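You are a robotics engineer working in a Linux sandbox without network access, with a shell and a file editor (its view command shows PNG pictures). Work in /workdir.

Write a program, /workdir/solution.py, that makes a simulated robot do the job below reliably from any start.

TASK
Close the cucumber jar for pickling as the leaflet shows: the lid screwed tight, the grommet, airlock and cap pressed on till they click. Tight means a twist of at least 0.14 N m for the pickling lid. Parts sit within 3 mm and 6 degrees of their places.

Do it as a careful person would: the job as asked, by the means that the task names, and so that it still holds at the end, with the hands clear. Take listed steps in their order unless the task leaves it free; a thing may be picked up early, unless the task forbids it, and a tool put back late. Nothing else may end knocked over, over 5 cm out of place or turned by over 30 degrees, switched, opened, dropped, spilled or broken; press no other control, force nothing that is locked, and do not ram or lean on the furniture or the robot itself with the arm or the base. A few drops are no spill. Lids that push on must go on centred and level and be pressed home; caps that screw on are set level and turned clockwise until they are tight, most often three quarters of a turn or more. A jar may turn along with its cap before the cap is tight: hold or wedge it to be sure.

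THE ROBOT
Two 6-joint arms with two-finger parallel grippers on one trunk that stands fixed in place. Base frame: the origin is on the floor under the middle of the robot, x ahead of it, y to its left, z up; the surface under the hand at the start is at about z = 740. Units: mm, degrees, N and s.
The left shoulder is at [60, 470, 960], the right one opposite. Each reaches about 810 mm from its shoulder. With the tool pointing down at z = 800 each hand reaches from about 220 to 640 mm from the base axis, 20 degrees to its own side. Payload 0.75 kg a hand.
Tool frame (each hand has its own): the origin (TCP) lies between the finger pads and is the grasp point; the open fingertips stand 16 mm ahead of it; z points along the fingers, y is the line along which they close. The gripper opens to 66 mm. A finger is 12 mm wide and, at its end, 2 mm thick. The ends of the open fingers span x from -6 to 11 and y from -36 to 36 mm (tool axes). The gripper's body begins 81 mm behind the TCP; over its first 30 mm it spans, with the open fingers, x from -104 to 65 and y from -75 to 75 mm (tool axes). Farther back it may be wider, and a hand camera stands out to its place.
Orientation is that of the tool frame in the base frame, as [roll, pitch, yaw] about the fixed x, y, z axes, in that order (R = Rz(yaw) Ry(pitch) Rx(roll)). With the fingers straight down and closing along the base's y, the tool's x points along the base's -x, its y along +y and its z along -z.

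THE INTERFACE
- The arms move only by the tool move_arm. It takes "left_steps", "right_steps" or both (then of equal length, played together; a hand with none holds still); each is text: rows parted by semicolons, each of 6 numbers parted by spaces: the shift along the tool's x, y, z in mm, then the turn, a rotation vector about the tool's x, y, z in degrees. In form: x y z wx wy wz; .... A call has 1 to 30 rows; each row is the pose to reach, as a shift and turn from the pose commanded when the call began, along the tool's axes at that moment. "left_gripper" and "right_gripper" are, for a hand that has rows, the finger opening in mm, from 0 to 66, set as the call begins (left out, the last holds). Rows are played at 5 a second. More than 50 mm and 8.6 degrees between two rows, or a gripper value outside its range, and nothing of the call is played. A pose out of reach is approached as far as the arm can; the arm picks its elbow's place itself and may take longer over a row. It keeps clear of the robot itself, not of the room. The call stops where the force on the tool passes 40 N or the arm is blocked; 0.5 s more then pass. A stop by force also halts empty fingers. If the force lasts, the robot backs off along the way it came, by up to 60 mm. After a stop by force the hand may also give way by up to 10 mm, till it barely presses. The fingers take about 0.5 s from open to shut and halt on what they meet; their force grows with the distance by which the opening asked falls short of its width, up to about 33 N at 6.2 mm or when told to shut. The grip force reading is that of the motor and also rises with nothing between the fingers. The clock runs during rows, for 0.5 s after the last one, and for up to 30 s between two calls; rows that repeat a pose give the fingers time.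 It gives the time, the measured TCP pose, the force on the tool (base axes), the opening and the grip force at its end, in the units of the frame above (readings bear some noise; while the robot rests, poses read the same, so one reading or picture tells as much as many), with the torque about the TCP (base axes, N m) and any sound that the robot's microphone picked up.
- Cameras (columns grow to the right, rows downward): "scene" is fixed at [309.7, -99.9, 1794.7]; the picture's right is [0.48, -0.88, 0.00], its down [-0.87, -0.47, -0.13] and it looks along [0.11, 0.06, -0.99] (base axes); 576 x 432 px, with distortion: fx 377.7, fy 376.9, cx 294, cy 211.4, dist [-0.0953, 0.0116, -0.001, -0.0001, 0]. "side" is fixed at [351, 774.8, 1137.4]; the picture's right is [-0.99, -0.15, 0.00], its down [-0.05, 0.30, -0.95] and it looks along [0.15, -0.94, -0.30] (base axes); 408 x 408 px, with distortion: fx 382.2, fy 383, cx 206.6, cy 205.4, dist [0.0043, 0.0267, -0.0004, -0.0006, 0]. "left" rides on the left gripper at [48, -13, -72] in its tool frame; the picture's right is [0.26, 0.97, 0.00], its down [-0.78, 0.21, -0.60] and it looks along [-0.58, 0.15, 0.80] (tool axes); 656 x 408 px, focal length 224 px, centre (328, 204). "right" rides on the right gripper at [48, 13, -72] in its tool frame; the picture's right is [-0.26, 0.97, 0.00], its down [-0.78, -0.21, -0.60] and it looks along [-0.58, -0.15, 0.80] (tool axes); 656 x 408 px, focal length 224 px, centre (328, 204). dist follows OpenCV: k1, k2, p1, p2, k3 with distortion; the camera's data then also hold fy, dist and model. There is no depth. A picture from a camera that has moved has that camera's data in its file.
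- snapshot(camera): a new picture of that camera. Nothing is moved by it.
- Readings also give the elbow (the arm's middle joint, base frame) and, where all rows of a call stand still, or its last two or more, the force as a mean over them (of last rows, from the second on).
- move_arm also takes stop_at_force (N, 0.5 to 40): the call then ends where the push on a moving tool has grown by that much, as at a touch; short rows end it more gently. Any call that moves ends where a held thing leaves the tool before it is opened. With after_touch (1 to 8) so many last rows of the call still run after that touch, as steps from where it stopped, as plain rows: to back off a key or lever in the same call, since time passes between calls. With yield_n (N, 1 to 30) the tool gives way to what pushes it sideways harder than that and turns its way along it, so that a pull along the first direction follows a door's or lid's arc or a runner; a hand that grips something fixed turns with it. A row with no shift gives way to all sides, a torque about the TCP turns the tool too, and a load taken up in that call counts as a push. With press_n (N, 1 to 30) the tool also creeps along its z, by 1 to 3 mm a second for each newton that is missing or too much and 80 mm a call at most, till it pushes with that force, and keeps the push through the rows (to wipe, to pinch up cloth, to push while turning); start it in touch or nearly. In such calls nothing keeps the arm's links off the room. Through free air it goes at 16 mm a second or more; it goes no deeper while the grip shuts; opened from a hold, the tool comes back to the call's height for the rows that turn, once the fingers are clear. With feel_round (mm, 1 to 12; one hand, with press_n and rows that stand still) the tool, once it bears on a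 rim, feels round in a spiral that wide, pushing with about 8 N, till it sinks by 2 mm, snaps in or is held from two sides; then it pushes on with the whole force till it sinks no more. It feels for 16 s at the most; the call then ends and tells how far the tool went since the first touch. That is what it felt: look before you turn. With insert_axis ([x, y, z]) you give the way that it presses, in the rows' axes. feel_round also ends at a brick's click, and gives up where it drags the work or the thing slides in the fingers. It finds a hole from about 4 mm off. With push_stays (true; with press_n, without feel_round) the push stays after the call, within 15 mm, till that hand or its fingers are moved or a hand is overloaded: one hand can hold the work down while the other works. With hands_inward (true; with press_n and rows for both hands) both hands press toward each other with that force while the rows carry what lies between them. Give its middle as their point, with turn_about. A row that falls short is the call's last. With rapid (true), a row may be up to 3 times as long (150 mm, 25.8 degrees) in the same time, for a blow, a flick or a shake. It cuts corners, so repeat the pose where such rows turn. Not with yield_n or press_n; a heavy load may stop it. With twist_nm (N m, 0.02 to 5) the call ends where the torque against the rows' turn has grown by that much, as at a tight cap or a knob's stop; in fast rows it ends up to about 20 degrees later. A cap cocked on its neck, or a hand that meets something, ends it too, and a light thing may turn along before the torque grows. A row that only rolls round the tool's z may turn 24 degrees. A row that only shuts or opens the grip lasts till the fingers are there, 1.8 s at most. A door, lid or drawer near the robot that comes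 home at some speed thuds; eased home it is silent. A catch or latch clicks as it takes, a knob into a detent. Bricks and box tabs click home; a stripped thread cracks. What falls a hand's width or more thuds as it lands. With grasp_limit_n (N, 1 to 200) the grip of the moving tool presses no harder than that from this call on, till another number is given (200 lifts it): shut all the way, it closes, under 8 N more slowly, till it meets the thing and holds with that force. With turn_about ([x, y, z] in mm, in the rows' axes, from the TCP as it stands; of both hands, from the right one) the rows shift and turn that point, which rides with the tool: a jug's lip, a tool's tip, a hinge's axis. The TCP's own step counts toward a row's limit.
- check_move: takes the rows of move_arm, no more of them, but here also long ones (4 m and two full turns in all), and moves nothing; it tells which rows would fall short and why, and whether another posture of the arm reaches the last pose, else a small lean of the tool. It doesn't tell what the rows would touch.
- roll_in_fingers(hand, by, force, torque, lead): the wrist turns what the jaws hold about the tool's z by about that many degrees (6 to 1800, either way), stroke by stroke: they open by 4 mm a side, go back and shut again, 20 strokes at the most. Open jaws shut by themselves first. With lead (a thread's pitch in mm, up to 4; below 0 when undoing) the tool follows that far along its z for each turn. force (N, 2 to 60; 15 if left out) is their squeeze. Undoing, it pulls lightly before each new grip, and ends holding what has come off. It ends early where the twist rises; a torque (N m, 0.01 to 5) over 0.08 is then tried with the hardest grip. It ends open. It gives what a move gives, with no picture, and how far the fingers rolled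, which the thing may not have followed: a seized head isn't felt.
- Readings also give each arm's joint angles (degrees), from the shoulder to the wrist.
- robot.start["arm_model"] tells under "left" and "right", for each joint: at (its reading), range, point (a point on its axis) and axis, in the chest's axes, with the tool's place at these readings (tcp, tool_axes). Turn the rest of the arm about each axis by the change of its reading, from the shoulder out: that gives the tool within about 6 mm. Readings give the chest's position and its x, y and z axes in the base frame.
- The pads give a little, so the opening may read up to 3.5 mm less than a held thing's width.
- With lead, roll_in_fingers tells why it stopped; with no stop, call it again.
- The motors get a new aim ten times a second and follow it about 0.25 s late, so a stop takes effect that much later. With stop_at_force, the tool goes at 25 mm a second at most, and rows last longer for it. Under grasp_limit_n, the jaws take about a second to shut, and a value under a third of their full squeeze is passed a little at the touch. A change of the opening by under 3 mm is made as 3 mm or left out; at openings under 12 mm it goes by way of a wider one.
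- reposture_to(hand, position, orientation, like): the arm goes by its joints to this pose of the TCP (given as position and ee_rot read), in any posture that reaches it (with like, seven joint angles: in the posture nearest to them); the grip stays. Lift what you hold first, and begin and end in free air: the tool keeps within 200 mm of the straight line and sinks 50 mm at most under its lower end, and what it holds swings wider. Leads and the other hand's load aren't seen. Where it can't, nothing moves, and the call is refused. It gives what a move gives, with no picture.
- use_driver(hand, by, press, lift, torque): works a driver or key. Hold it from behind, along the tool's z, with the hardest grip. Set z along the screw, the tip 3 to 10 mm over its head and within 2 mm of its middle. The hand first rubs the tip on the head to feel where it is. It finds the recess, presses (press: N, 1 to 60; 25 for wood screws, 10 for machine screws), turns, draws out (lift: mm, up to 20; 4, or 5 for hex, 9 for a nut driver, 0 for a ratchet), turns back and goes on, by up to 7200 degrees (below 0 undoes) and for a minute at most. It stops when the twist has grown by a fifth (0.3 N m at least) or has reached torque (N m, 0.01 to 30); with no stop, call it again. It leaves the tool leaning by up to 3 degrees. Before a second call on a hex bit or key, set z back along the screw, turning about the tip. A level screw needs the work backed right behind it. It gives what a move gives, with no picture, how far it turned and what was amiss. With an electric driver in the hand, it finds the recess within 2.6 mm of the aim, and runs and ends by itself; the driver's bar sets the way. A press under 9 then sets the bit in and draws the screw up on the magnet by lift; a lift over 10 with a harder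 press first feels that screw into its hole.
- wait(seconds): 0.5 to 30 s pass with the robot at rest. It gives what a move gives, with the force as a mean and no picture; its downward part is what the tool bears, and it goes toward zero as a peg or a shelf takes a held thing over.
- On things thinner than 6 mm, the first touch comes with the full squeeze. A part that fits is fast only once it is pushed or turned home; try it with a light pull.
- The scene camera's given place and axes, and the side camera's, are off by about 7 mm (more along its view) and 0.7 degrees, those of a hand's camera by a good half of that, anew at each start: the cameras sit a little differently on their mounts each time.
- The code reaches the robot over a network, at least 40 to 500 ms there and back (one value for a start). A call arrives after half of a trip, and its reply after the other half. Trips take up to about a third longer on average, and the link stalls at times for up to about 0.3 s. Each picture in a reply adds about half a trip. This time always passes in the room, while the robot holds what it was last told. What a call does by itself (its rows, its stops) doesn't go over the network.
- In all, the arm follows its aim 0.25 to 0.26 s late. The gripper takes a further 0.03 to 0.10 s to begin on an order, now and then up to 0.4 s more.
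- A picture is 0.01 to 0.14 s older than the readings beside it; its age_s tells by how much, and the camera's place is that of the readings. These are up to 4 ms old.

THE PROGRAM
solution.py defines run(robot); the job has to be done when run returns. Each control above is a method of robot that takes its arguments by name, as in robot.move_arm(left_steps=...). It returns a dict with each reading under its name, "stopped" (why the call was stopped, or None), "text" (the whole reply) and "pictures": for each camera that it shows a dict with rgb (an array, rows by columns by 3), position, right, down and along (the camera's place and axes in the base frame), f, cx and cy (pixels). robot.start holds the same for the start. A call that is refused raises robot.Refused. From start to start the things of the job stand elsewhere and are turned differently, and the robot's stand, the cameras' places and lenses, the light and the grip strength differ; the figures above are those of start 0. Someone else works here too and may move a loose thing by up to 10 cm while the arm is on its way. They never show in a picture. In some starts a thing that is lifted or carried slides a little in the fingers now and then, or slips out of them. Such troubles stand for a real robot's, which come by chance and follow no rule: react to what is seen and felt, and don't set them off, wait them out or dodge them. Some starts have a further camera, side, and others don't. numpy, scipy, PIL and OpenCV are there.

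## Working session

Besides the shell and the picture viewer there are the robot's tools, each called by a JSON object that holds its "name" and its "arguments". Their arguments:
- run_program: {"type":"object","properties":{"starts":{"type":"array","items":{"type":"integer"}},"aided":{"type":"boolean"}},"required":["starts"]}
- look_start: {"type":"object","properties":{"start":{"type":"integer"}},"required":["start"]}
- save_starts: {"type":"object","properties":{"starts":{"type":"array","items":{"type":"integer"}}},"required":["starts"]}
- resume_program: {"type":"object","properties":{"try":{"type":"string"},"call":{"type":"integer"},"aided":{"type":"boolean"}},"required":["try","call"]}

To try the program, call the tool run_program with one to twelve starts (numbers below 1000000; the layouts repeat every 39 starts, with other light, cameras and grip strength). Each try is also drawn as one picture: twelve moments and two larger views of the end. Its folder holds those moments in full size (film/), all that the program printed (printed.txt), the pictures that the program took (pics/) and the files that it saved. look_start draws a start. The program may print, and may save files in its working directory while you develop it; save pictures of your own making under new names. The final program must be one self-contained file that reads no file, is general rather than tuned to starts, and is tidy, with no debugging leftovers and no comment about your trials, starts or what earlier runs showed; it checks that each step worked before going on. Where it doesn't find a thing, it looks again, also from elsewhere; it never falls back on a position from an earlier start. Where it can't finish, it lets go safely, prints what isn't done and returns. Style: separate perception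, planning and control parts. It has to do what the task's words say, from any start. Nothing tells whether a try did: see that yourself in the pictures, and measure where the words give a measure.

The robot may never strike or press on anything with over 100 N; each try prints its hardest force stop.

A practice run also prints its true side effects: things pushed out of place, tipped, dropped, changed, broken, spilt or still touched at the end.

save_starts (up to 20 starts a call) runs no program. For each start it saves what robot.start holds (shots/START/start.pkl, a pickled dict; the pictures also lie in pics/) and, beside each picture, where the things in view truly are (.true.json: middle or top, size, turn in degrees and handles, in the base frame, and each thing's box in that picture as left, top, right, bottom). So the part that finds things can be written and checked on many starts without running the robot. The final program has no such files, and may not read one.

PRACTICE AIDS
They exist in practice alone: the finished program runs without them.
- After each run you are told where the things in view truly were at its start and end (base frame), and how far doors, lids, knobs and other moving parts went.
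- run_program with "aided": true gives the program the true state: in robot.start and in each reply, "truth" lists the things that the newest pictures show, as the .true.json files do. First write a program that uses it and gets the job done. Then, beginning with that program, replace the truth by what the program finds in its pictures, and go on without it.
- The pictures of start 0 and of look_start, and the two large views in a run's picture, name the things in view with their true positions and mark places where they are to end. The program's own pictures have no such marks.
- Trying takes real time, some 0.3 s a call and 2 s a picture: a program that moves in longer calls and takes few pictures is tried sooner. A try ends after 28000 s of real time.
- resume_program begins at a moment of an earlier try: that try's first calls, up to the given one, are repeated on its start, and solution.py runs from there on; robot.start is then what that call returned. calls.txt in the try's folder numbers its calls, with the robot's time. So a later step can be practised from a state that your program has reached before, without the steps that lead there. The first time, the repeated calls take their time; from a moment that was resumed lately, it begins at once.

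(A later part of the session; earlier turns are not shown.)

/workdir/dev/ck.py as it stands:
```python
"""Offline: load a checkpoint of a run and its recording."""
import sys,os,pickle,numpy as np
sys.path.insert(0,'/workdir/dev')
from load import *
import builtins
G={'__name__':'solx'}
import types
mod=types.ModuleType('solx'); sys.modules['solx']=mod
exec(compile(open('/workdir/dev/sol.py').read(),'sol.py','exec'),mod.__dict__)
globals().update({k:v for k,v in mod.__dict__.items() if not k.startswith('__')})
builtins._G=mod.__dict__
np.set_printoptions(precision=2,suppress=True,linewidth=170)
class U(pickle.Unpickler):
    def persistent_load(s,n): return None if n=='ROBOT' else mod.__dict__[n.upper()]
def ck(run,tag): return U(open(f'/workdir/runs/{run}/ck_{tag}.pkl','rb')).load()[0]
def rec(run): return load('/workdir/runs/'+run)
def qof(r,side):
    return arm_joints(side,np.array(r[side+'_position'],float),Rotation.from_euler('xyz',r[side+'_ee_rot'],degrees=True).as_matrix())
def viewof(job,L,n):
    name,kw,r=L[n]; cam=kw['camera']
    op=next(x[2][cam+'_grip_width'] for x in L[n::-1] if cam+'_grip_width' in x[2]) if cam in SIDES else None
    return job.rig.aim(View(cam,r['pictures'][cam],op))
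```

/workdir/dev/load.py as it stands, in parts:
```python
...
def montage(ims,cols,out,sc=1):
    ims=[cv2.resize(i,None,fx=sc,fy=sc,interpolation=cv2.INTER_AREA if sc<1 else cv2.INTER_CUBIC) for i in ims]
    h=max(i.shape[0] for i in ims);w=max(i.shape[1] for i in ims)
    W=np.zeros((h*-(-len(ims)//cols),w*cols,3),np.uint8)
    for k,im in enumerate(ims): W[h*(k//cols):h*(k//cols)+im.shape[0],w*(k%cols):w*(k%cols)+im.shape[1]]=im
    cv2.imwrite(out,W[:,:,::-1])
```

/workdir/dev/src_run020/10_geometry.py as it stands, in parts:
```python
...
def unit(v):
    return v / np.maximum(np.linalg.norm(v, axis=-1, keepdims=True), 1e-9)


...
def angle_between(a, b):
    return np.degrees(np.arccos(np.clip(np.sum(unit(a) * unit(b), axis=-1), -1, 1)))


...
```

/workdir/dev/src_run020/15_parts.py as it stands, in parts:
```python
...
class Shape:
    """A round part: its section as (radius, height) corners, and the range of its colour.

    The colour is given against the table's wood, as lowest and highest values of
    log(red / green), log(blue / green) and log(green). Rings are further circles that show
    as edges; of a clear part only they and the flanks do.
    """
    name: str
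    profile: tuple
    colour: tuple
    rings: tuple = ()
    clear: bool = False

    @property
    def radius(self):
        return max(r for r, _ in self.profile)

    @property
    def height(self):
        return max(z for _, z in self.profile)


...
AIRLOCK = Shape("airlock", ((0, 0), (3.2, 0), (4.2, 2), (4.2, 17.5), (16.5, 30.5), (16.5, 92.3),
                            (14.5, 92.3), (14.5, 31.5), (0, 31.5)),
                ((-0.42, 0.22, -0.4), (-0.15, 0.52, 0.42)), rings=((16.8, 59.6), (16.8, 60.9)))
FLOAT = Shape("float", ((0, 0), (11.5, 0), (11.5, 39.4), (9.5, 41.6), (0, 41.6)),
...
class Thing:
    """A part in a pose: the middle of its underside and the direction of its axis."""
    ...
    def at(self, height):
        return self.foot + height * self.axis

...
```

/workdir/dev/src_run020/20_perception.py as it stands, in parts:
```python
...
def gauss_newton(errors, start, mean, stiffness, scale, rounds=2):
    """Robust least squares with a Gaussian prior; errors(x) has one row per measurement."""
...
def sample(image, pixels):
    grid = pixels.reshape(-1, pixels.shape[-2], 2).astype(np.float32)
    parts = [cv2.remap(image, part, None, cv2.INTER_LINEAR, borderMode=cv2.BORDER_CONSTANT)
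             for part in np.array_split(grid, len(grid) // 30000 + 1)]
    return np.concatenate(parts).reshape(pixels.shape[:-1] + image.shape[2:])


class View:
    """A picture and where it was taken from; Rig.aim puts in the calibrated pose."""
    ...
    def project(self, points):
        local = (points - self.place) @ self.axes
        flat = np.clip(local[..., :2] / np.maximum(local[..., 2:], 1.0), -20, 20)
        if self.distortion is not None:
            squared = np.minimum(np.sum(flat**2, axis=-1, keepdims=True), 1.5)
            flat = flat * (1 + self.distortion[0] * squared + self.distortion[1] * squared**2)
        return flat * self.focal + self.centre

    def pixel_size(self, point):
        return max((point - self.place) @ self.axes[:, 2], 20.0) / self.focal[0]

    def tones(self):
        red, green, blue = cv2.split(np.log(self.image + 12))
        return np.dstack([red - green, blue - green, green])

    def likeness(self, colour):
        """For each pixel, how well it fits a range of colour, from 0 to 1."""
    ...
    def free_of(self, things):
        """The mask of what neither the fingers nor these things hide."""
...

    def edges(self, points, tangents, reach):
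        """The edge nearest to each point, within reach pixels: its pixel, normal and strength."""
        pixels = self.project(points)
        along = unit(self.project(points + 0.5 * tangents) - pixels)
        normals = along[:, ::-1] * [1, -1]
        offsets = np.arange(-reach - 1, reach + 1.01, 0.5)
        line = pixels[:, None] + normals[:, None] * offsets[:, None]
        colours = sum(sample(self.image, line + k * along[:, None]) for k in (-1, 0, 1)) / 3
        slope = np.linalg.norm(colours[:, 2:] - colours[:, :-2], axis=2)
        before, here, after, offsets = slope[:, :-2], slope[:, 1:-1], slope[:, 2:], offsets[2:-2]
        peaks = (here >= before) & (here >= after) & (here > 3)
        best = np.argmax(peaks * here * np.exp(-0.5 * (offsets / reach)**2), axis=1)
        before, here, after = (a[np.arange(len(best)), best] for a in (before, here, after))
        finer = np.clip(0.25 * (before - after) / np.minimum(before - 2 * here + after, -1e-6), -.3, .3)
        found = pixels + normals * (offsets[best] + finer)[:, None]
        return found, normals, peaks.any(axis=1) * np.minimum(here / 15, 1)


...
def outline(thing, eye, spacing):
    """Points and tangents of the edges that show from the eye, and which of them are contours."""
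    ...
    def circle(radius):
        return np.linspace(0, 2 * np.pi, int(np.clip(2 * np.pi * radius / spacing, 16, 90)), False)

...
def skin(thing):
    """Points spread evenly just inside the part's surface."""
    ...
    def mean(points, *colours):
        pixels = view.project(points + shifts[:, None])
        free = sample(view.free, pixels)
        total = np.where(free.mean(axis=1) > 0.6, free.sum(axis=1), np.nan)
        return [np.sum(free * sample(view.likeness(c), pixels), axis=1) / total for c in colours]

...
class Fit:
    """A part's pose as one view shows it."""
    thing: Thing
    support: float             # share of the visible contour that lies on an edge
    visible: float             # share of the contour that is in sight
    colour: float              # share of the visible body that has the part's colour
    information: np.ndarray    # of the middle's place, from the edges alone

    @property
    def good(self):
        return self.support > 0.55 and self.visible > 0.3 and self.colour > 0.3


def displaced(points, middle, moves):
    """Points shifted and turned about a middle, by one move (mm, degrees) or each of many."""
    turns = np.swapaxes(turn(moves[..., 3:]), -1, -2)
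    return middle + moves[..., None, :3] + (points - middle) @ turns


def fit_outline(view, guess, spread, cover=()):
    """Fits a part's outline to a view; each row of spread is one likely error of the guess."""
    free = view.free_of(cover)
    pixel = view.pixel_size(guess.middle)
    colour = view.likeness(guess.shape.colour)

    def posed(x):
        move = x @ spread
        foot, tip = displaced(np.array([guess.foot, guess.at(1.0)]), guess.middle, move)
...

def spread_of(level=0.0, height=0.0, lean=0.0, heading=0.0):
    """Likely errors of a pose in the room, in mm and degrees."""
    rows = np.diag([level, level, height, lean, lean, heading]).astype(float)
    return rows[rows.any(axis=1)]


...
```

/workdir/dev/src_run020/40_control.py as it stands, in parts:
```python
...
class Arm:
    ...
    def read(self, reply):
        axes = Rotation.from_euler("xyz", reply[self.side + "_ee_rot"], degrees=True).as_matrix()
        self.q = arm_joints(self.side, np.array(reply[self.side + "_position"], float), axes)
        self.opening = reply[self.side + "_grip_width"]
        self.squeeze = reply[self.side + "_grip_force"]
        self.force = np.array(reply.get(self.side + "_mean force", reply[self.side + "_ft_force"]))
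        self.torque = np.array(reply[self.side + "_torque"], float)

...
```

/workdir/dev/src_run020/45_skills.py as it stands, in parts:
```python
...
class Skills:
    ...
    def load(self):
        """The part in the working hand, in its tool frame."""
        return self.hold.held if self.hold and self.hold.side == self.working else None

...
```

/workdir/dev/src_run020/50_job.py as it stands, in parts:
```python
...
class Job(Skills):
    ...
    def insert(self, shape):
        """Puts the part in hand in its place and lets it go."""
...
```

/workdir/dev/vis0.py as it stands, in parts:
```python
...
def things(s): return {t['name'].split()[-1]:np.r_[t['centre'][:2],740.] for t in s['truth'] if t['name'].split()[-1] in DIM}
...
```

```bash
cd /workdir && python3 - <<'EOF'
import re
p='dev/src/20_perception.py'; s=open(p).read()
a=s.index('def fit_outline('); b=s.index('def spread_of(')
new='''class Matcher:
    """Matches a part's outline to a view.

    Each row of spread is one likely error of the guess; x tells how much there is of each.
    """

    def __init__(self, view, guess, spread, cover):
        self.view, self.guess, self.spread = view, guess, spread
        self.free = view.free_of(cover)
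        self.pixel = view.pixel_size(guess.middle)
        self.colour = view.likeness(guess.shape.colour)

    def posed(self, x):
        guess = self.guess
        foot, tip = displaced(np.array([guess.foot, guess.at(1.0)]), guess.middle, x @ self.spread)
        return Thing(guess.shape, foot, tip - foot)

    def mean_in_sight(self, values, pixels):
        seen = sample(self.free, pixels)
        return np.sum(seen * values, axis=1) / (seen.sum(axis=1) + 5)

    def merits(self, thing, moves, reach):
        """For each move, how much the picture changes across the contour, within reach pixels."""
        view = self.view
        points, tangents, contour = outline(thing, view.place, max(3 * self.pixel, 2))
        points, tangents = points[contour], tangents[contour]
        across = reach * view.normals(points, tangents)
        pixels = view.project(displaced(points, thing.middle, moves))

        def change(image):
            return sample(image, pixels + across) - sample(image, pixels - across)

        merit = np.minimum(np.linalg.norm(change(view.image), axis=-1) / (10 + 8 * reach), 1)
        if not thing.shape.clear:
            merit += np.abs(change(self.colour))
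        body = view.project(displaced(skin(thing), thing.middle, moves))
        return (self.mean_in_sight(merit, pixels)
                + min(reach / 3, 1) * self.mean_in_sight(sample(self.colour, body), body))

    def search(self):
        """The x that does best among random ones, drawn from ever narrower ranges."""
        x, random = np.zeros(len(self.spread)), np.random.default_rng(0)
        doubt = np.linalg.norm(self.spread[:, :3], axis=1).max() / self.pixel
        breadth, lengths = 1.5, np.linspace(0, 1, 300)[:, None]**0.5
        for reach in [r for r in (12, 6, 3, 1.5) if r < 0.7 * doubt] + [0.8, 0.8]:
            steps = random.normal(size=(300, len(x))) * lengths * breadth
            merit = self.merits(self.posed(x), steps @ self.spread, reach)
            merit -= 0.005 * np.sum((x + steps)**2, axis=1)
            x = x + steps[np.argsort(merit)[-3:]].mean(axis=0)
            breadth = min(0.6 * breadth, 2 * reach / doubt)
        return x

    def refine(self, x):
        """The fit that comes of drawing the outline from x to the edges nearest to it."""
        view, shape = self.view, self.guess.shape
        for reach in (1, 1) if shape.clear else (2.5, 1.5, 1.5):
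            thing = self.posed(x)
            points, tangents, contour = outline(thing, view.place, 2.5 * self.pixel)
            sight = sample(self.free, view.project(points)[None])[0] > 0.9
            found, normals, strength = view.edges(points, tangents, reach)
            weight = sight * strength * np.where(contour, 1, 0.5)
            weight *= 3 / np.sqrt(max(weight.sum() / 25, 1))
            scale = weight.max() + 1e-6

            def errors(move):
                miss = view.project(displaced(points, thing.middle, move)) - found
                return (weight * np.sum(miss * normals, axis=1))[:, None]

            step, _ = gauss_newton(lambda change: errors(change @ self.spread), 0 * x, -x,
                                   np.eye(len(x)), 0.3 * reach * scale)
            x = x + step
        _, information = gauss_newton(errors, step @ self.spread, 0, np.eye(6), 0.5 * scale, 1)
        thing = self.posed(x)
        body = view.project(skin(thing))[None]
        colour = sample(self.colour * self.free, body).sum() / max(sample(self.free, body).sum(), 3)
        return Fit(thing, *self.support(thing), colour, x @ x, information[:3, :3])

    def support(self, thing):
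        """The share of the contour in sight that lies on an edge, and the share in sight."""
        points, tangents, contour = outline(thing, self.view.place, 2.5 * self.pixel)
        points, tangents = points[contour], tangents[contour]
        pixels, slack = self.view.project(points), max(0.9, thing.shape.haze / self.pixel)
        sight = sample(self.free, pixels[None])[0] > 0.9
        found, _, strength = self.view.edges(points, tangents, slack + 0.6)
        close = np.linalg.norm(found - pixels, axis=1) < slack
        return np.sum(sight * close * np.minimum(2 * strength, 1)) / max(sight.sum(), 8), sight.mean()


def fit_outline(view, guess, spread, cover=()):
    """The better of two fits: the one nearest to the guess, and the one that a search finds."""
    matcher = Matcher(view, guess, spread, cover)
    return max(map(matcher.refine, (np.zeros(len(spread)), matcher.search())), key=Fit.merit)


'''
s=s[:a]+new+s[b:]
s=s.replace('''    colour: float              # share of the visible body that has the part's colour
''','''    colour: float              # share of the visible body that has the part's colour
    surprise: float            # the squared distance from the guess, in likely errors
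''')
s=s.replace('''        return self.support > 0.55 and self.visible > 0.3 and self.colour > 0.3
''','''        return self.support > 0.55 and self.visible > 0.3 and self.colour > 0.3

    def merit(self):
        return self.good + self.support + 0.3 * self.colour - 0.005 * self.surprise
''')
s=s.replace('''    def edges(self, points, tangents, reach):
        """The edge nearest to each point, within reach pixels: its pixel, normal and strength."""
        pixels = self.project(points)
        along = unit(self.project(points + 0.5 * tangents) - pixels)
        normals = along[:, ::-1] * [1, -1]
        offsets = np.arange(-reach - 1, reach + 1.01, 0.5)
''','''    def normals(self, points, tangents):
        """Directions in the picture across lines through these points."""
        return unit(self.project(points + 0.5 * tangents) - self.project(points))[:, ::-1] * [1, -1]

    def edges(self, points, tangents, reach):
        """The edge nearest to each point, within reach pixels: its pixel, normal and strength."""
        pixels, normals = self.project(points), self.normals(points, tangents)
        along = normals[:, ::-1] * [-1, 1]
        offsets = 0.5 * np.arange(-round(2 * reach) - 2, round(2 * reach) + 3)
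''')
s=s.replace('''        finer = np.clip(0.25 * (before - after) / np.minimum(before - 2 * here + after, -1e-6), -.3, .3)
''','''        bend = np.minimum(before - 2 * here + after, -1e-6)
        finer = np.clip(0.25 * (before - after) / bend, -0.3, 0.3)
''')
open(p,'w').write(s)
p='dev/src/15_parts.py'; s=open(p).read()
s=s.replace('''    as edges; of a clear part only they and the flanks do.
''','''    as edges; of a clear part only they and the flanks do. Haze is how broad its contour looks.
''').replace('''    clear: bool = False
''','''    clear: bool = False
    haze: float = 0.0
''').replace("rings=((16.8, 59.6), (16.8, 60.9)))","\n                rings=((16.8, 59.6), (16.8, 60.9)), haze=1.0)").replace("0.42)), \n","0.42)),\n")
open(p,'w').write(s)
EOF
python3 dev/build.py lib
cat > dev/t_fits.py <<'EOF'
"""Re-evaluates the dumped fits (dev/replay.py) with the current fitter -> /tmp/fits_<run>.pkl"""
import sys; sys.path.insert(0,'/workdir/dev')
from ck import *
import time
TH=lambda t:Thing(globals()[t[0].upper()],t[1],t[2])
def cases(run,keep=lambda c:True):
    L=rec(run); V={}
    for c in pickle.load(open(f'/workdir/fits/{run}.pkl','rb')):
        if not keep(c): continue
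        if c['n'] not in V: V={c['n']:View(c['camera'],L[c['n']][2]['pictures'][c['camera']],c['opening'])}
        v=V[c['n']]; v.place,v.axes,v.focal,v.wood=c['place'],c['axes'],c['focal'],c['wood']
        v.free=np.unpackbits(c['free'])[:v.image.shape[0]*v.image.shape[1]].reshape(v.image.shape[:2]).astype(np.float32)
        yield c,v,TH(c['guess']),[TH(t) for t in c['cover']]
def draw(v,things,sc=3,size=(200,136)):
    uv=v.project(things[0].middle); x,y=int(np.clip(uv[0]-size[0]/2,0,v.image.shape[1]-size[0])),int(np.clip(uv[1]-size[1]/2,0,v.image.shape[0]-size[1]))
    im=cv2.resize(np.clip(v.image[y:y+size[1],x:x+size[0]],0,255).astype(np.uint8),None,fx=sc,fy=sc,interpolation=cv2.INTER_CUBIC)
    for t,col in zip(things,((255,0,255),(0,255,255),(255,0,0))):
        for p in (v.project(outline(t,v.place,3*v.pixel_size(t.middle))[0])-[x,y]+.5)*sc: cv2.circle(im,tuple(int(a) for a in p),1,col,-1)
    return im
if __name__=='__main__':
  for run in sys.argv[1:]:
    out=[]; t0=time.time()
    for c,v,g,cov in cases(run,lambda c:c['n']>18):
        f=fit_outline(v,g,c['spread'],cov); o=TH(c['old'][0])
        out.append(dict(run=run,n=c['n'],name=g.shape.name,by=c['by'],pix=v.pixel_size(g.middle),old=c['old'][1:],new=(f.support,f.visible,f.colour),d_old=o.foot-g.foot,d_new=f.thing.foot-g.foot,a_old=angle_between(o.axis,g.axis),a_new=angle_between(f.thing.axis,g.axis),ray=unit(g.middle-v.place),sur=f.surprise))
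    pickle.dump(out,open(f'/tmp/fits_{run}.pkl','wb')); print(run,len(out),'%.0f s'%(time.time()-t0))
EOF
(python3 dev/t_fits.py 020_start{0,1,2,3} & python3 dev/t_fits.py 020_start{4,5,6,7}; wait)
cat > /tmp/a.py <<'EOF'
import pickle,glob,numpy as np
np.set_printoptions(precision=2,suppress=True)
R=sum([pickle.load(open(f,'rb')) for f in sorted(glob.glob('/tmp/fits_020*.pkl'))],[])
for r in R:
    if r['by'][1]=='sight' or r['pix']>1.1: continue
    if np.linalg.norm(r['d_old']-r['d_new'])>1 or (r['old'][0]>.55)!=(r['new'][0]>.55):
        print(r['run'][-1],r['n'],r['name'],r['by'][0] if r['by'][0]!='fit' else r['by'][1],np.array(r['old']),np.array(r['new']),r['d_old'].round(1),r['d_new'].round(1),'%.1f %.1f'%(r['a_old'],r['a_new']))
EOF
python3 /tmp/a.py
```

```text
2095 lines
020_start0 97 6 s
020_start1 94 7 s
020_start2 100 7 s
020_start3 94 6 s
020_start4 104 7 s
020_start5 74 5 s
020_start6 128 8 s
020_start7 92 7 s
0 262 airlock measure [0.8  1.   0.97] [0.87 1.   0.96] [ 2.1 -0.7 -1.6] [ 0.6 -1.  -0.8] 0.1 0.7
0 311 float watch_load [0.68 0.57 0.95] [0.92 0.57 0.77] [ 4.3  2.3 -2. ] [-0.6 -0.3 -0.2] 6.7 0.7
1 211 airlock measure [0.77 1.   0.99] [0.92 1.   0.98] [-0.8 -0.2  0.1] [0.3 0.2 1.6] 0.2 0.5
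1 236 airlock watch_load [0.69 0.88 0.9 ] [0.86 0.88 0.92] [-1.5 -1.5  0.5] [-0.7 -0.2  0.2] 0.9 0.5
2 208 grommet watch_load [0.62 0.7  1.  ] [0.64 0.71 1.  ] [ 2.2  2.  -2.8] [ 1.4  1.1 -1.9] 2.4 0.8
3 257 grommet locate [0.51 1.   1.  ] [0.54 1.   0.96] [ 1.2 -1.2  1.9] [ 0.3 -0.   2.3] 0.9 2.0
3 265 grommet locate [0.55 1.   0.99] [0.54 1.   0.99] [ 1.6 -0.6  0.9] [ 1.6 -0.6  0.9] 0.8 0.8
3 273 grommet locate [0.55 1.   1.  ] [0.54 1.   1.  ] [ 1.5 -0.8  1.9] [ 1.5 -0.8  1.9] 0.6 0.6
3 273 grommet locate [0.53 1.   0.98] [0.55 1.   0.98] [ 0.9 -0.3 -3.5] [ 1.  -0.2 -3.4] 0.4 0.5
4 229 airlock pick [0.8  1.   0.94] [0.9  1.   0.93] [ 0.9 -0.7  0.1] [0.2 0.3 0.4] 1.0 0.1
4 282 float watch_load [0.64 0.6  0.76] [0.85 0.63 0.69] [-0.7  2.8 -0.6] [-0.4 -0.1  0.1] 3.2 0.6
5 194 airlock measure [0.53 1.   0.95] [0.76 1.   0.97] [ 0.4 -0.9 -2.1] [ 0.5 -0.5 -1.9] 2.6 0.6
5 198 airlock measure [0.43 1.   0.91] [0.77 1.   0.94] [ 0.9 -0.6 -1.2] [ 0.7 -0.5 -0.9] 2.8 1.0
5 204 airlock measure [0.54 1.   0.96] [0.78 1.   0.96] [ 0.1 -0.  -1.6] [ 0.1 -0.  -1.6] 3.6 3.6
5 208 airlock measure [0.44 1.   0.9 ] [0.64 1.   0.9 ] [-0.2 -0.7 -1.7] [-0.2 -0.7 -1.7] 2.9 2.9
5 220 airlock measure [0.32 1.   0.9 ] [0.5  1.   0.78] [ 0.5  2.5 -1.9] [-1.  -0.3  0.2] 1.9 0.0
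5 232 airlock measure [0.45 1.   0.93] [0.6  1.   0.93] [3.  4.4 0.1] [3.  4.4 0.1] 3.1 3.1
6 64 jar stray [0.54 1.   0.92] [0.57 1.   0.92] [ 0.1  0.2 -0.1] [ 0.1  0.2 -0.1] 0.0 0.0
6 202 grommet watch_load [0.55 0.63 0.94] [0.55 0.63 0.94] [ 0.5  0.5 -2.9] [ 0.5  0.5 -2.9] 2.1 2.1
6 322 float locate [0.59 1.   0.6 ] [0.63 1.   0.63] [2.3 0.3 2.4] [ 1.8 -0.6 -3.5] 1.5 2.1
6 322 float locate [0.63 0.96 0.34] [0.37 0.97 0.34] [-7.1 -6.7  0.2] [-7.1 -6.7  0.2] 12.4 12.4
6 338 float locate [0.31 1.   0.43] [0.28 1.   0.35] [-1.2 -2.  -1.7] [ 0.2  0.5 -0.5] 4.0 1.0
7 52 press watch_load [0.58 0.56 0.72] [0.88 0.57 0.69] [ 0.5 -0.  -0.6] [-0.6 -0.9  0.2] 2.4 2.7
7 86 press track [0.78 0.95 0.87] [0.87 0.94 0.87] [ 2.3 -1.1  0.5] [ 1.2 -0.7  1.4] 0.0 0.0
7 204 grommet watch_load [0.84 0.69 1.  ] [0.9  0.69 1.  ] [0.6 1.2 0. ] [ 1.4  1.8 -0.5] 0.7 3.3
7 229 airlock pick [0.69 1.   0.94] [0.88 1.   0.95] [-0.1 -0.3 -1.6] [ 0.2 -0.6 -0.1] 0.2 0.0
7 294 airlock track [0.68 0.82 0.99] [0.93 0.81 0.95] [-0.4 -1.  -1.6] [ 0.3 -0.4 -0.7] 0.0 0.0
```

```bash
cd /workdir && cat > /tmp/a.py <<'EOF'
import sys; sys.path.insert(0,'/workdir/dev')
from t_fits import *
ims=[]
for k in range(8):
    seen=set()
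    for c,v,g,cov in cases(f'020_start{k}',lambda c:c['guess'][0]=='airlock' and c['guess'][1][2]<780 and c['by'][0]!='watch_load'):
        if c['n'] in seen: continue
        seen.add(c['n'])
        sp=spread_of(4,1,0,4)
        f=fit_outline(v,g,sp,cov); t=f.thing
        fl=[fit_outline(v,Thing(AIRLOCK,t.at(h),-t.axis),sp,cov) for h in (122.8,105,92.3)]
        print(k,c['n'],c['by'][1],'pix %.2f'%v.pixel_size(g.middle),'%.2f/%.2f/%.2f m %.2f |'%(f.support,f.visible,f.colour,f.merit()),*['%.2f/%.2f m %.2f |'%(x.support,x.colour,x.merit()) for x in fl]) if c['n']>18 else None
EOF
python3 /tmp/a.py
```

```text
0 262 measure pix 0.69 0.87/1.00/0.96 m 2.15 | 0.82/0.83 m 2.07 | 0.66/0.89 m 1.93 | 0.64/0.77 m 1.86 |
0 264 pick pix 0.57 0.87/1.00/0.93 m 2.14 | 0.82/0.88 m 2.07 | 0.74/0.93 m 1.98 | 0.79/0.83 m 2.03 |
1 211 measure pix 0.68 0.92/1.00/0.98 m 2.20 | 0.70/0.90 m 1.97 | 0.62/0.90 m 1.87 | 0.66/0.79 m 1.88 |
1 213 pick pix 0.45 0.85/1.00/0.97 m 2.13 | 0.70/0.90 m 1.96 | 0.57/0.97 m 1.84 | 0.68/0.81 m 1.92 |
2 241 measure pix 0.69 0.28/1.00/0.33 m 0.31 | 0.48/0.68 m 0.65 | 0.37/0.28 m 0.45 | 0.37/0.28 m 0.42 |
2 245 measure pix 0.72 0.14/0.94/0.00 m 0.12 | 0.20/0.02 m 0.19 | 0.15/0.00 m 0.13 | 0.08/0.00 m 0.08 |
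2 249 <genexpr> pix 1.87 0.69/0.80/0.91 m 1.95 | 0.75/0.85 m 2.01 | 0.71/0.81 m 1.95 | 0.48/0.78 m 0.71 |
2 251 measure pix 0.72 0.77/1.00/0.96 m 1.99 | 0.75/0.92 m 2.02 | 0.58/0.82 m 1.79 | 0.59/0.74 m 1.80 |
2 254 pick pix 0.47 0.89/1.00/1.00 m 2.19 | 0.74/0.86 m 1.99 | 0.60/0.83 m 1.84 | 0.65/0.72 m 1.86 |
4 227 measure pix 0.70 0.89/1.00/1.00 m 2.19 | 0.73/0.89 m 2.00 | 0.61/0.90 m 1.87 | 0.66/0.84 m 1.89 |
4 229 pick pix 0.49 0.89/1.00/0.93 m 2.17 | 0.68/0.90 m 1.95 | 0.57/0.95 m 1.84 | 0.63/0.74 m 1.84 |
5 194 measure pix 0.69 0.76/1.00/0.97 m 2.03 | 0.61/0.85 m 1.85 | 0.51/0.87 m 0.68 | 0.47/0.71 m 0.68 |
5 198 measure pix 0.68 0.77/1.00/0.94 m 2.05 | 0.59/0.83 m 1.82 | 0.43/0.84 m 0.68 | 0.58/0.70 m 1.78 |
5 200 <genexpr> pix 2.19 0.59/1.00/0.77 m 1.82 | 0.68/0.70 m 1.88 | 0.46/0.67 m 0.65 | 0.48/0.67 m 0.66 |
5 202 <genexpr> pix 1.63 0.58/1.00/0.79 m 1.81 | 0.43/0.80 m 0.66 | 0.36/0.74 m 0.58 | 0.49/0.70 m 0.70 |
5 204 measure pix 0.68 0.78/1.00/0.96 m 2.04 | 0.65/0.85 m 1.89 | 0.47/0.85 m 0.66 | 0.54/0.72 m 0.74 |
5 208 measure pix 0.68 0.64/1.00/0.90 m 1.89 | 0.61/0.83 m 1.85 | 0.39/0.77 m 0.62 | 0.54/0.72 m 0.76 |
5 210 <genexpr> pix 2.19 0.56/1.00/0.77 m 1.79 | 0.60/0.71 m 1.80 | 0.48/0.69 m 0.66 | 0.45/0.70 m 0.65 |
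5 212 <genexpr> pix 1.63 0.58/1.00/0.89 m 1.84 | 0.58/0.87 m 1.84 | 0.35/0.83 m 0.60 | 0.43/0.77 m 0.64 |
5 214 measure pix 0.70 0.53/1.00/0.94 m 0.79 | 0.69/0.97 m 1.96 | 0.81/0.99 m 2.02 | 0.61/0.80 m 1.84 |
5 218 measure pix 0.61 0.68/0.71/0.89 m 1.94 | 0.72/0.92 m 1.99 | 0.49/0.91 m 0.76 | 0.77/0.96 m 2.05 |
5 220 measure pix 0.71 0.50/1.00/0.78 m 0.74 | 0.79/0.97 m 2.07 | 0.79/0.97 m 2.00 | 0.56/0.87 m 1.80 |
5 224 measure pix 0.63 0.77/0.74/0.89 m 2.03 | 0.76/0.91 m 2.03 | 0.48/0.89 m 0.75 | 0.68/0.97 m 1.97 |
5 226 measure pix 0.70 0.47/1.00/0.93 m 0.73 | 0.80/0.99 m 2.09 | 0.80/0.98 m 2.02 | 0.61/0.76 m 1.84 |
5 230 measure pix 0.63 0.76/0.72/0.88 m 2.02 | 0.73/0.91 m 2.00 | 0.54/0.90 m 0.81 | 0.72/0.94 m 2.00 |
5 232 measure pix 0.71 0.60/1.00/0.93 m 1.87 | 0.75/0.97 m 2.03 | 0.76/0.97 m 1.98 | 0.53/0.87 m 0.77 |
6 233 measure pix 0.64 0.86/1.00/1.00 m 2.16 | 0.70/0.89 m 1.96 | 0.58/0.90 m 1.82 | 0.63/0.75 m 1.84 |
6 235 pick pix 0.48 0.96/1.00/0.97 m 2.25 | 0.77/0.89 m 2.04 | 0.73/0.92 m 1.92 | 0.74/0.80 m 1.98 |
7 227 measure pix 0.66 0.91/1.00/0.96 m 2.20 | 0.75/0.86 m 2.00 | 0.60/0.90 m 1.84 | 0.58/0.77 m 1.80 |
7 229 pick pix 0.51 0.88/1.00/0.95 m 2.17 | 0.71/0.85 m 1.96 | 0.55/0.85 m 1.80 | 0.65/0.71 m 1.86 |
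7 245 measure pix 0.70 0.75/0.81/0.93 m 1.98 | 0.59/0.85 m 1.84 | 0.48/0.80 m 0.71 | 0.57/0.69 m 1.76 |
7 248 pick pix 0.48 0.94/1.00/0.99 m 2.23 | 0.81/0.91 m 2.08 | 0.58/0.81 m 1.82 | 0.63/0.77 m 1.86 |
```

```bash
cd /workdir && cat > /tmp/a.py <<'EOF'
import sys; sys.path.insert(0,'/workdir/dev')
from t_fits import *
ims=[]
for k,n in ((0,262),(1,211),(2,251),(4,227),(5,194),(5,218),(6,233),(7,245)):
    for c,v,g,cov in cases(f'020_start{k}',lambda c:c['n']==n and c['guess'][0]=='airlock'):
        im=v.image.copy(); ims.append(draw(v,[g],2,(200,170)))
        t=v.tones()-v.wood
        for ch in (v.likeness(AIRLOCK.colour)*255,(t[...,1]-t[...,0]+0.2)*255):
            v.image=np.dstack([ch]*3); ims.append(draw(v,[g][:1],2,(200,170)))
        break
montage(ims,6,'/tmp/m.png',0.75)
EOF
python3 /tmp/a.py
```

```text
(no output)
```

View /tmp/m.png

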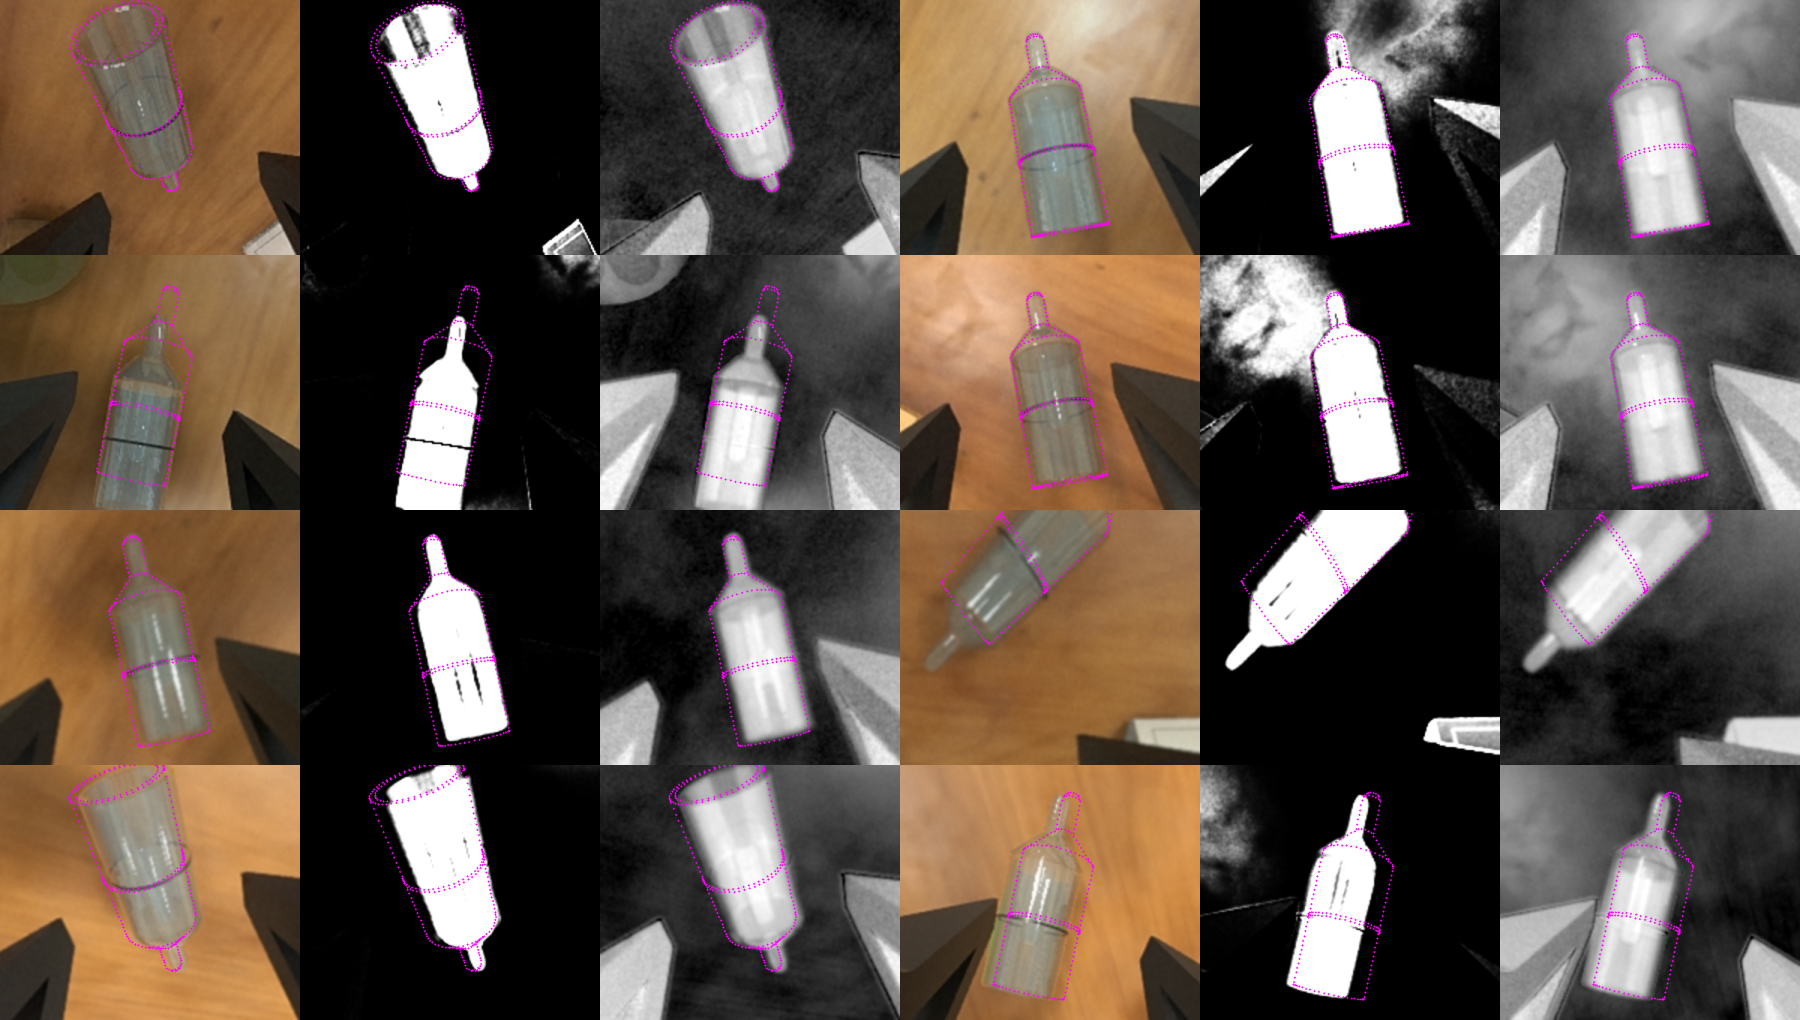

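```bash
cd /workdir && cat > /tmp/a.py <<'EOF'
import sys; sys.path.insert(0,'/workdir/dev')
from t_fits import *
def contrast(v,t,cov,reach):
    m=Matcher(v,t,spread_of(1),cov)
    P,T,c=outline(t,v.place,2.5*m.pixel); P,T=P[c],T[c]; px=v.project(P)[None]; ac=v.normals(P,T)*max(reach,2.0/m.pixel)
    return m.mean_in_sight(np.abs(sample(m.colour,px+ac)-sample(m.colour,px-ac)),px)[0]
for k in range(8):
    seen=set()
    for c,v,g,cov in cases(f'020_start{k}',lambda c:c['guess'][0]=='airlock' and c['guess'][1][2]<780 and c['by'][0]!='watch_load'):
        if c['n'] in seen or c['n']<=18 and k>2: continue
        seen.add(c['n'])
        sp=spread_of(4,1,0,4)
        f=fit_outline(v,g,sp,cov); t=f.thing
        fl=[fit_outline(v,Thing(AIRLOCK,t.at(h),-t.axis),sp,cov) for h in (122.8,105)]
        print(k,c['n'],c['by'][1][:7],'pix %.2f'%v.pixel_size(g.middle),*['%.2f %.2f |'%(x.support,contrast(v,x.thing,cov,1.5)) for x in [f]+fl])
EOF
python3 /tmp/a.py
```

```text
0 3 <genexp pix 2.21 0.85 0.59 | 0.81 0.49 | 0.66 0.44 |
0 6 <genexp pix 1.89 0.92 0.52 | 0.72 0.33 | 0.73 0.33 |
0 11 <genexp pix 3.11 0.65 0.58 | 0.60 0.53 | 0.52 0.59 |
0 12 <genexp pix 2.42 0.73 0.60 | 0.75 0.35 | 0.53 0.35 |
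0 14 <genexp pix 2.45 0.68 0.51 | 0.61 0.42 | 0.44 0.50 |
0 15 <genexp pix 2.19 0.84 0.60 | 0.62 0.37 | 0.64 0.39 |
0 17 <genexp pix 2.81 0.65 0.51 | 0.64 0.33 | 0.52 0.40 |
0 262 measure pix 0.69 0.87 0.45 | 0.82 0.42 | 0.66 0.28 |
0 264 pick pix 0.57 0.87 0.50 | 0.82 0.45 | 0.74 0.38 |
1 3 <genexp pix 1.85 0.70 0.23 | 0.60 0.44 | 0.67 0.21 |
1 5 <genexp pix 1.79 0.63 0.31 | 0.70 0.74 | 0.75 0.23 |
1 6 <genexp pix 1.30 0.58 0.28 | 0.77 0.45 | 0.73 0.45 |
1 9 <genexp pix 1.33 0.65 0.26 | 0.89 0.41 | 0.53 0.24 |
1 11 <genexp pix 3.48 0.76 0.27 | 0.69 0.22 | 0.76 0.39 |
1 12 <genexp pix 1.26 0.69 0.28 | 0.89 0.33 | 0.76 0.34 |
1 15 <genexp pix 1.60 0.63 0.33 | 0.73 0.50 | 0.68 0.46 |
1 17 <genexp pix 2.38 0.45 0.40 | 0.65 0.54 | 0.66 0.54 |
1 211 measure pix 0.68 0.92 0.54 | 0.70 0.33 | 0.62 0.25 |
1 213 pick pix 0.45 0.85 0.59 | 0.70 0.37 | 0.57 0.29 |
2 3 <genexp pix 1.72 0.88 0.59 | 0.66 0.28 | 0.50 0.22 |
2 5 <genexp pix 1.94 0.93 0.46 | 0.66 0.34 | 0.84 0.42 |
2 6 <genexp pix 1.59 0.74 0.59 | 0.58 0.42 | 0.47 0.31 |
2 9 <genexp pix 1.00 0.75 0.51 | 0.66 0.39 | 0.46 0.31 |
2 11 <genexp pix 2.84 0.83 0.56 | 0.69 0.45 | 0.63 0.53 |
2 12 <genexp pix 2.20 0.79 0.66 | 0.76 0.51 | 0.65 0.45 |
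2 14 <genexp pix 2.44 0.87 0.54 | 0.77 0.46 | 0.66 0.42 |
2 15 <genexp pix 2.01 0.71 0.58 | 0.64 0.42 | 0.60 0.34 |
2 17 <genexp pix 2.31 0.83 0.57 | 0.66 0.33 | 0.47 0.36 |
2 241 measure pix 0.69 0.28 0.11 | 0.48 0.16 | 0.37 0.17 |
2 245 measure pix 0.72 0.14 0.04 | 0.20 0.06 | 0.15 0.08 |
2 249 <genexp pix 1.87 0.69 0.37 | 0.75 0.32 | 0.71 0.40 |
2 251 measure pix 0.72 0.77 0.53 | 0.75 0.29 | 0.58 0.15 |
2 254 pick pix 0.47 0.89 0.62 | 0.74 0.29 | 0.60 0.20 |
4 227 measure pix 0.70 0.89 0.52 | 0.73 0.34 | 0.61 0.26 |
4 229 pick pix 0.49 0.89 0.51 | 0.68 0.35 | 0.57 0.28 |
5 194 measure pix 0.69 0.76 0.52 | 0.61 0.29 | 0.51 0.31 |
5 198 measure pix 0.68 0.77 0.49 | 0.59 0.28 | 0.43 0.24 |
5 200 <genexp pix 2.19 0.59 0.38 | 0.68 0.32 | 0.46 0.26 |
5 202 <genexp pix 1.63 0.58 0.36 | 0.43 0.26 | 0.36 0.13 |
5 204 measure pix 0.68 0.78 0.52 | 0.65 0.29 | 0.47 0.25 |
5 208 measure pix 0.68 0.64 0.54 | 0.61 0.29 | 0.39 0.22 |
5 210 <genexp pix 2.19 0.56 0.37 | 0.60 0.32 | 0.48 0.36 |
5 212 <genexp pix 1.63 0.58 0.40 | 0.58 0.29 | 0.35 0.23 |
5 214 measure pix 0.70 0.53 0.29 | 0.69 0.51 | 0.81 0.59 |
5 218 measure pix 0.61 0.68 0.33 | 0.72 0.49 | 0.49 0.36 |
5 220 measure pix 0.71 0.50 0.23 | 0.79 0.49 | 0.79 0.50 |
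5 224 measure pix 0.63 0.77 0.33 | 0.76 0.49 | 0.48 0.35 |
5 226 measure pix 0.70 0.47 0.29 | 0.80 0.53 | 0.80 0.52 |
5 230 measure pix 0.63 0.76 0.33 | 0.73 0.49 | 0.54 0.36 |
5 232 measure pix 0.71 0.60 0.28 | 0.75 0.46 | 0.76 0.47 |
6 233 measure pix 0.64 0.86 0.52 | 0.70 0.41 | 0.58 0.31 |
6 235 pick pix 0.48 0.96 0.42 | 0.77 0.37 | 0.73 0.51 |
7 227 measure pix 0.66 0.91 0.39 | 0.75 0.20 | 0.60 0.19 |
7 229 pick pix 0.51 0.88 0.43 | 0.71 0.28 | 0.55 0.22 |
7 245 measure pix 0.70 0.75 0.60 | 0.59 0.32 | 0.48 0.21 |
7 248 pick pix 0.48 0.94 0.56 | 0.81 0.32 | 0.58 0.18 |
```

```bash
cd /workdir && cat > /tmp/a.py <<'EOF'
import sys; sys.path.insert(0,'/workdir/dev')
from t_fits import *
import collections
keys=collections.Counter()
for k in range(8):
    L=rec(f'020_start{k}')
    for n,(name,kw,r) in enumerate(L):
        for line in r.get('text','').split('\n'):
            if ':' not in line or line.startswith(('stopped','heard')):
                import re; keys[re.sub(r'[-\d.]+','#',line)[:150]]+=1
                if 'leant' in line: print(k,n,line)
for a,b in keys.most_common(): print(b,a)
print([k for k in L[270][2] if not k.startswith(('left','right'))])
# held parts: still vs moved hypothesis
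print()
for k in range(8):
    seen=set()
    for c,v,g,cov in cases(f'020_start{k}',lambda c:c['by'][0]=='watch_load'):
        if c['n'] in seen: continue
        seen.add(c['n']); sp=c['spread']
        s=Matcher(v,g,np.diag([.25,1,.25,1,.33,1])@sp,()).refine(np.zeros(6)); m=fit_outline(v,g,sp); 
        d=m.thing.middle-g.middle; ray=unit(g.middle-v.place)
        if m.support-s.support>.07 or s.support<.6: print(k,c['n'],g.shape.name,'still %.2f moved %.2f'%(s.support,m.support),'along %.1f perp %.1f ang %.1f'%(d@ray,np.linalg.norm(d-(d@ray)*ray),angle_between(g.axis,m.thing.axis)))
EOF
python3 /tmp/a.py
```

```text
6 268 the right forearm leant on something, up to 8 N
6 270 the right forearm leant on something, up to 21 N
6 271 the right forearm leant on something, up to 27 N
6 272 the right forearm leant on something, up to 44 N
6 273 the right forearm leant on something, up to 14 N
6 274 the right forearm leant on something, up to 21 N
6 275 the right forearm leant on something, up to 21 N
6 276 the right forearm leant on something, up to 21 N
6 277 the right forearm leant on something, up to 7 N
6 286 the right forearm leant on something, up to 18 N
570 taken
17 heard: snap
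10 the right forearm leant on something, up to # N
5 stopped in row # (right hand): the torque grew by the amount asked; the commanded pose is now the measured one
1 stopped in row # (left hand): the torque grew by the amount asked; the commanded pose is now the measured one
1 stopped in row # (right hand): the arm was blocked (forearm on something outside); the commanded pose is now the measured one
1 heard: pop
1 heard: thud
['stopped', 'text', 'taken', 'pictures']

0 126 weight still 0.72 moved 0.79 along 0.4 perp 0.5 ang 0.4
0 157 lid still 0.20 moved 0.75 along 1.6 perp 2.2 ang 1.0
0 233 grommet still 0.55 moved 0.66 along 3.1 perp 0.1 ang 1.7
0 236 grommet still 0.74 moved 0.96 along 1.8 perp 0.2 ang 5.2
0 316 float still 0.52 moved 0.89 along -2.7 perp 3.0 ang 10.3
1 69 weight still 0.61 moved 0.91 along 1.9 perp 1.2 ang 1.8
1 72 weight still 0.61 moved 0.88 along 1.7 perp 1.0 ang 1.6
1 82 weight still 0.62 moved 0.83 along 1.2 perp 1.3 ang 1.8
1 117 lid still 0.56 moved 0.87 along -1.2 perp 1.6 ang 0.7
1 175 grommet still 0.55 moved 0.68 along 1.0 perp 0.3 ang 2.1
1 177 grommet still 0.55 moved 0.64 along 2.6 perp 0.9 ang 2.2
1 191 grommet still 0.61 moved 0.87 along -3.3 perp 1.0 ang 0.2
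2 118 lid still 0.55 moved 0.77 along 1.3 perp 1.2 ang 0.4
2 128 lid still 0.41 moved 0.86 along 1.1 perp 1.5 ang 0.7
2 130 lid still 0.60 moved 0.80 along 1.3 perp 1.3 ang 1.0
2 138 lid still 0.81 moved 0.89 along 0.9 perp 0.9 ang 0.6
2 206 grommet still 0.54 moved 0.60 along 2.4 perp 0.2 ang 1.1
2 208 grommet still 0.57 moved 0.64 along 2.5 perp 0.1 ang 0.8
2 216 grommet still 0.31 moved 0.79 along -0.4 perp 2.5 ang 2.6
2 258 airlock still 0.66 moved 0.84 along 1.2 perp 2.0 ang 3.6
2 260 airlock still 0.73 moved 0.86 along -1.3 perp 1.6 ang 0.5
2 323 cap still 0.50 moved 0.88 along 1.5 perp 1.3 ang 0.6
3 36 press still 0.73 moved 0.82 along -0.3 perp 0.8 ang 0.5
3 86 weight still 0.66 moved 0.95 along -1.1 perp 0.7 ang 1.1
3 103 weight still 0.69 moved 0.83 along -0.8 perp 0.6 ang 0.2
3 119 lid still 0.73 moved 0.80 along -0.2 perp 0.5 ang 0.7
3 207 grommet still 0.46 moved 0.53 along 3.2 perp 0.1 ang 1.2
3 235 grommet still 0.62 moved 0.71 along 2.1 perp 0.4 ang 2.2
3 237 grommet still 0.57 moved 0.64 along 3.6 perp 0.9 ang 3.0
3 247 grommet still 0.34 moved 0.47 along 0.0 perp 2.2 ang 1.7
4 46 press still 0.64 moved 0.88 along 0.7 perp 1.0 ang 0.6
4 190 grommet still 0.64 moved 0.76 along 2.3 perp 0.9 ang 1.3
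4 192 grommet still 0.57 moved 0.77 along 2.5 perp 0.8 ang 2.1
4 203 grommet still 0.52 moved 0.80 along -3.4 perp 0.7 ang 1.7
5 63 weight still 0.83 moved 0.91 along -0.4 perp 0.4 ang 1.4
5 98 lid still 0.71 moved 0.86 along -0.4 perp 0.5 ang 1.5
5 100 lid still 0.67 moved 0.79 along -0.7 perp 0.7 ang 1.2
5 112 lid still 0.66 moved 0.79 along -0.5 perp 1.1 ang 0.3
5 157 grommet still 0.62 moved 0.79 along 1.8 perp 1.0 ang 2.2
6 129 lid still 0.60 moved 0.65 along -0.4 perp 0.5 ang 1.1
6 200 grommet still 0.59 moved 0.63 along 1.2 perp 0.6 ang 0.4
6 202 grommet still 0.49 moved 0.55 along 2.8 perp 1.1 ang 2.1
6 244 airlock still 0.69 moved 0.93 along 1.3 perp 0.4 ang 0.4
7 27 press still 0.41 moved 0.97 along -0.2 perp 3.3 ang 1.2
7 29 press still 0.51 moved 0.99 along 0.2 perp 2.8 ang 0.6
7 52 press still 0.79 moved 0.88 along -0.3 perp 0.3 ang 2.7
7 192 grommet still 0.56 moved 0.69 along 4.0 perp 0.3 ang 2.0
7 195 grommet still 0.79 moved 0.89 along -2.0 perp 0.6 ang 3.7
7 204 grommet still 0.81 moved 0.90 along 1.5 perp 1.1 ang 3.3
7 255 airlock still 0.80 moved 0.88 along 3.3 perp 1.2 ang 1.0
7 257 airlock still 0.74 moved 0.83 along -0.9 perp 0.9 ang 1.2
7 260 airlock still 0.76 moved 0.88 along -2.4 perp 2.3 ang 2.1
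```

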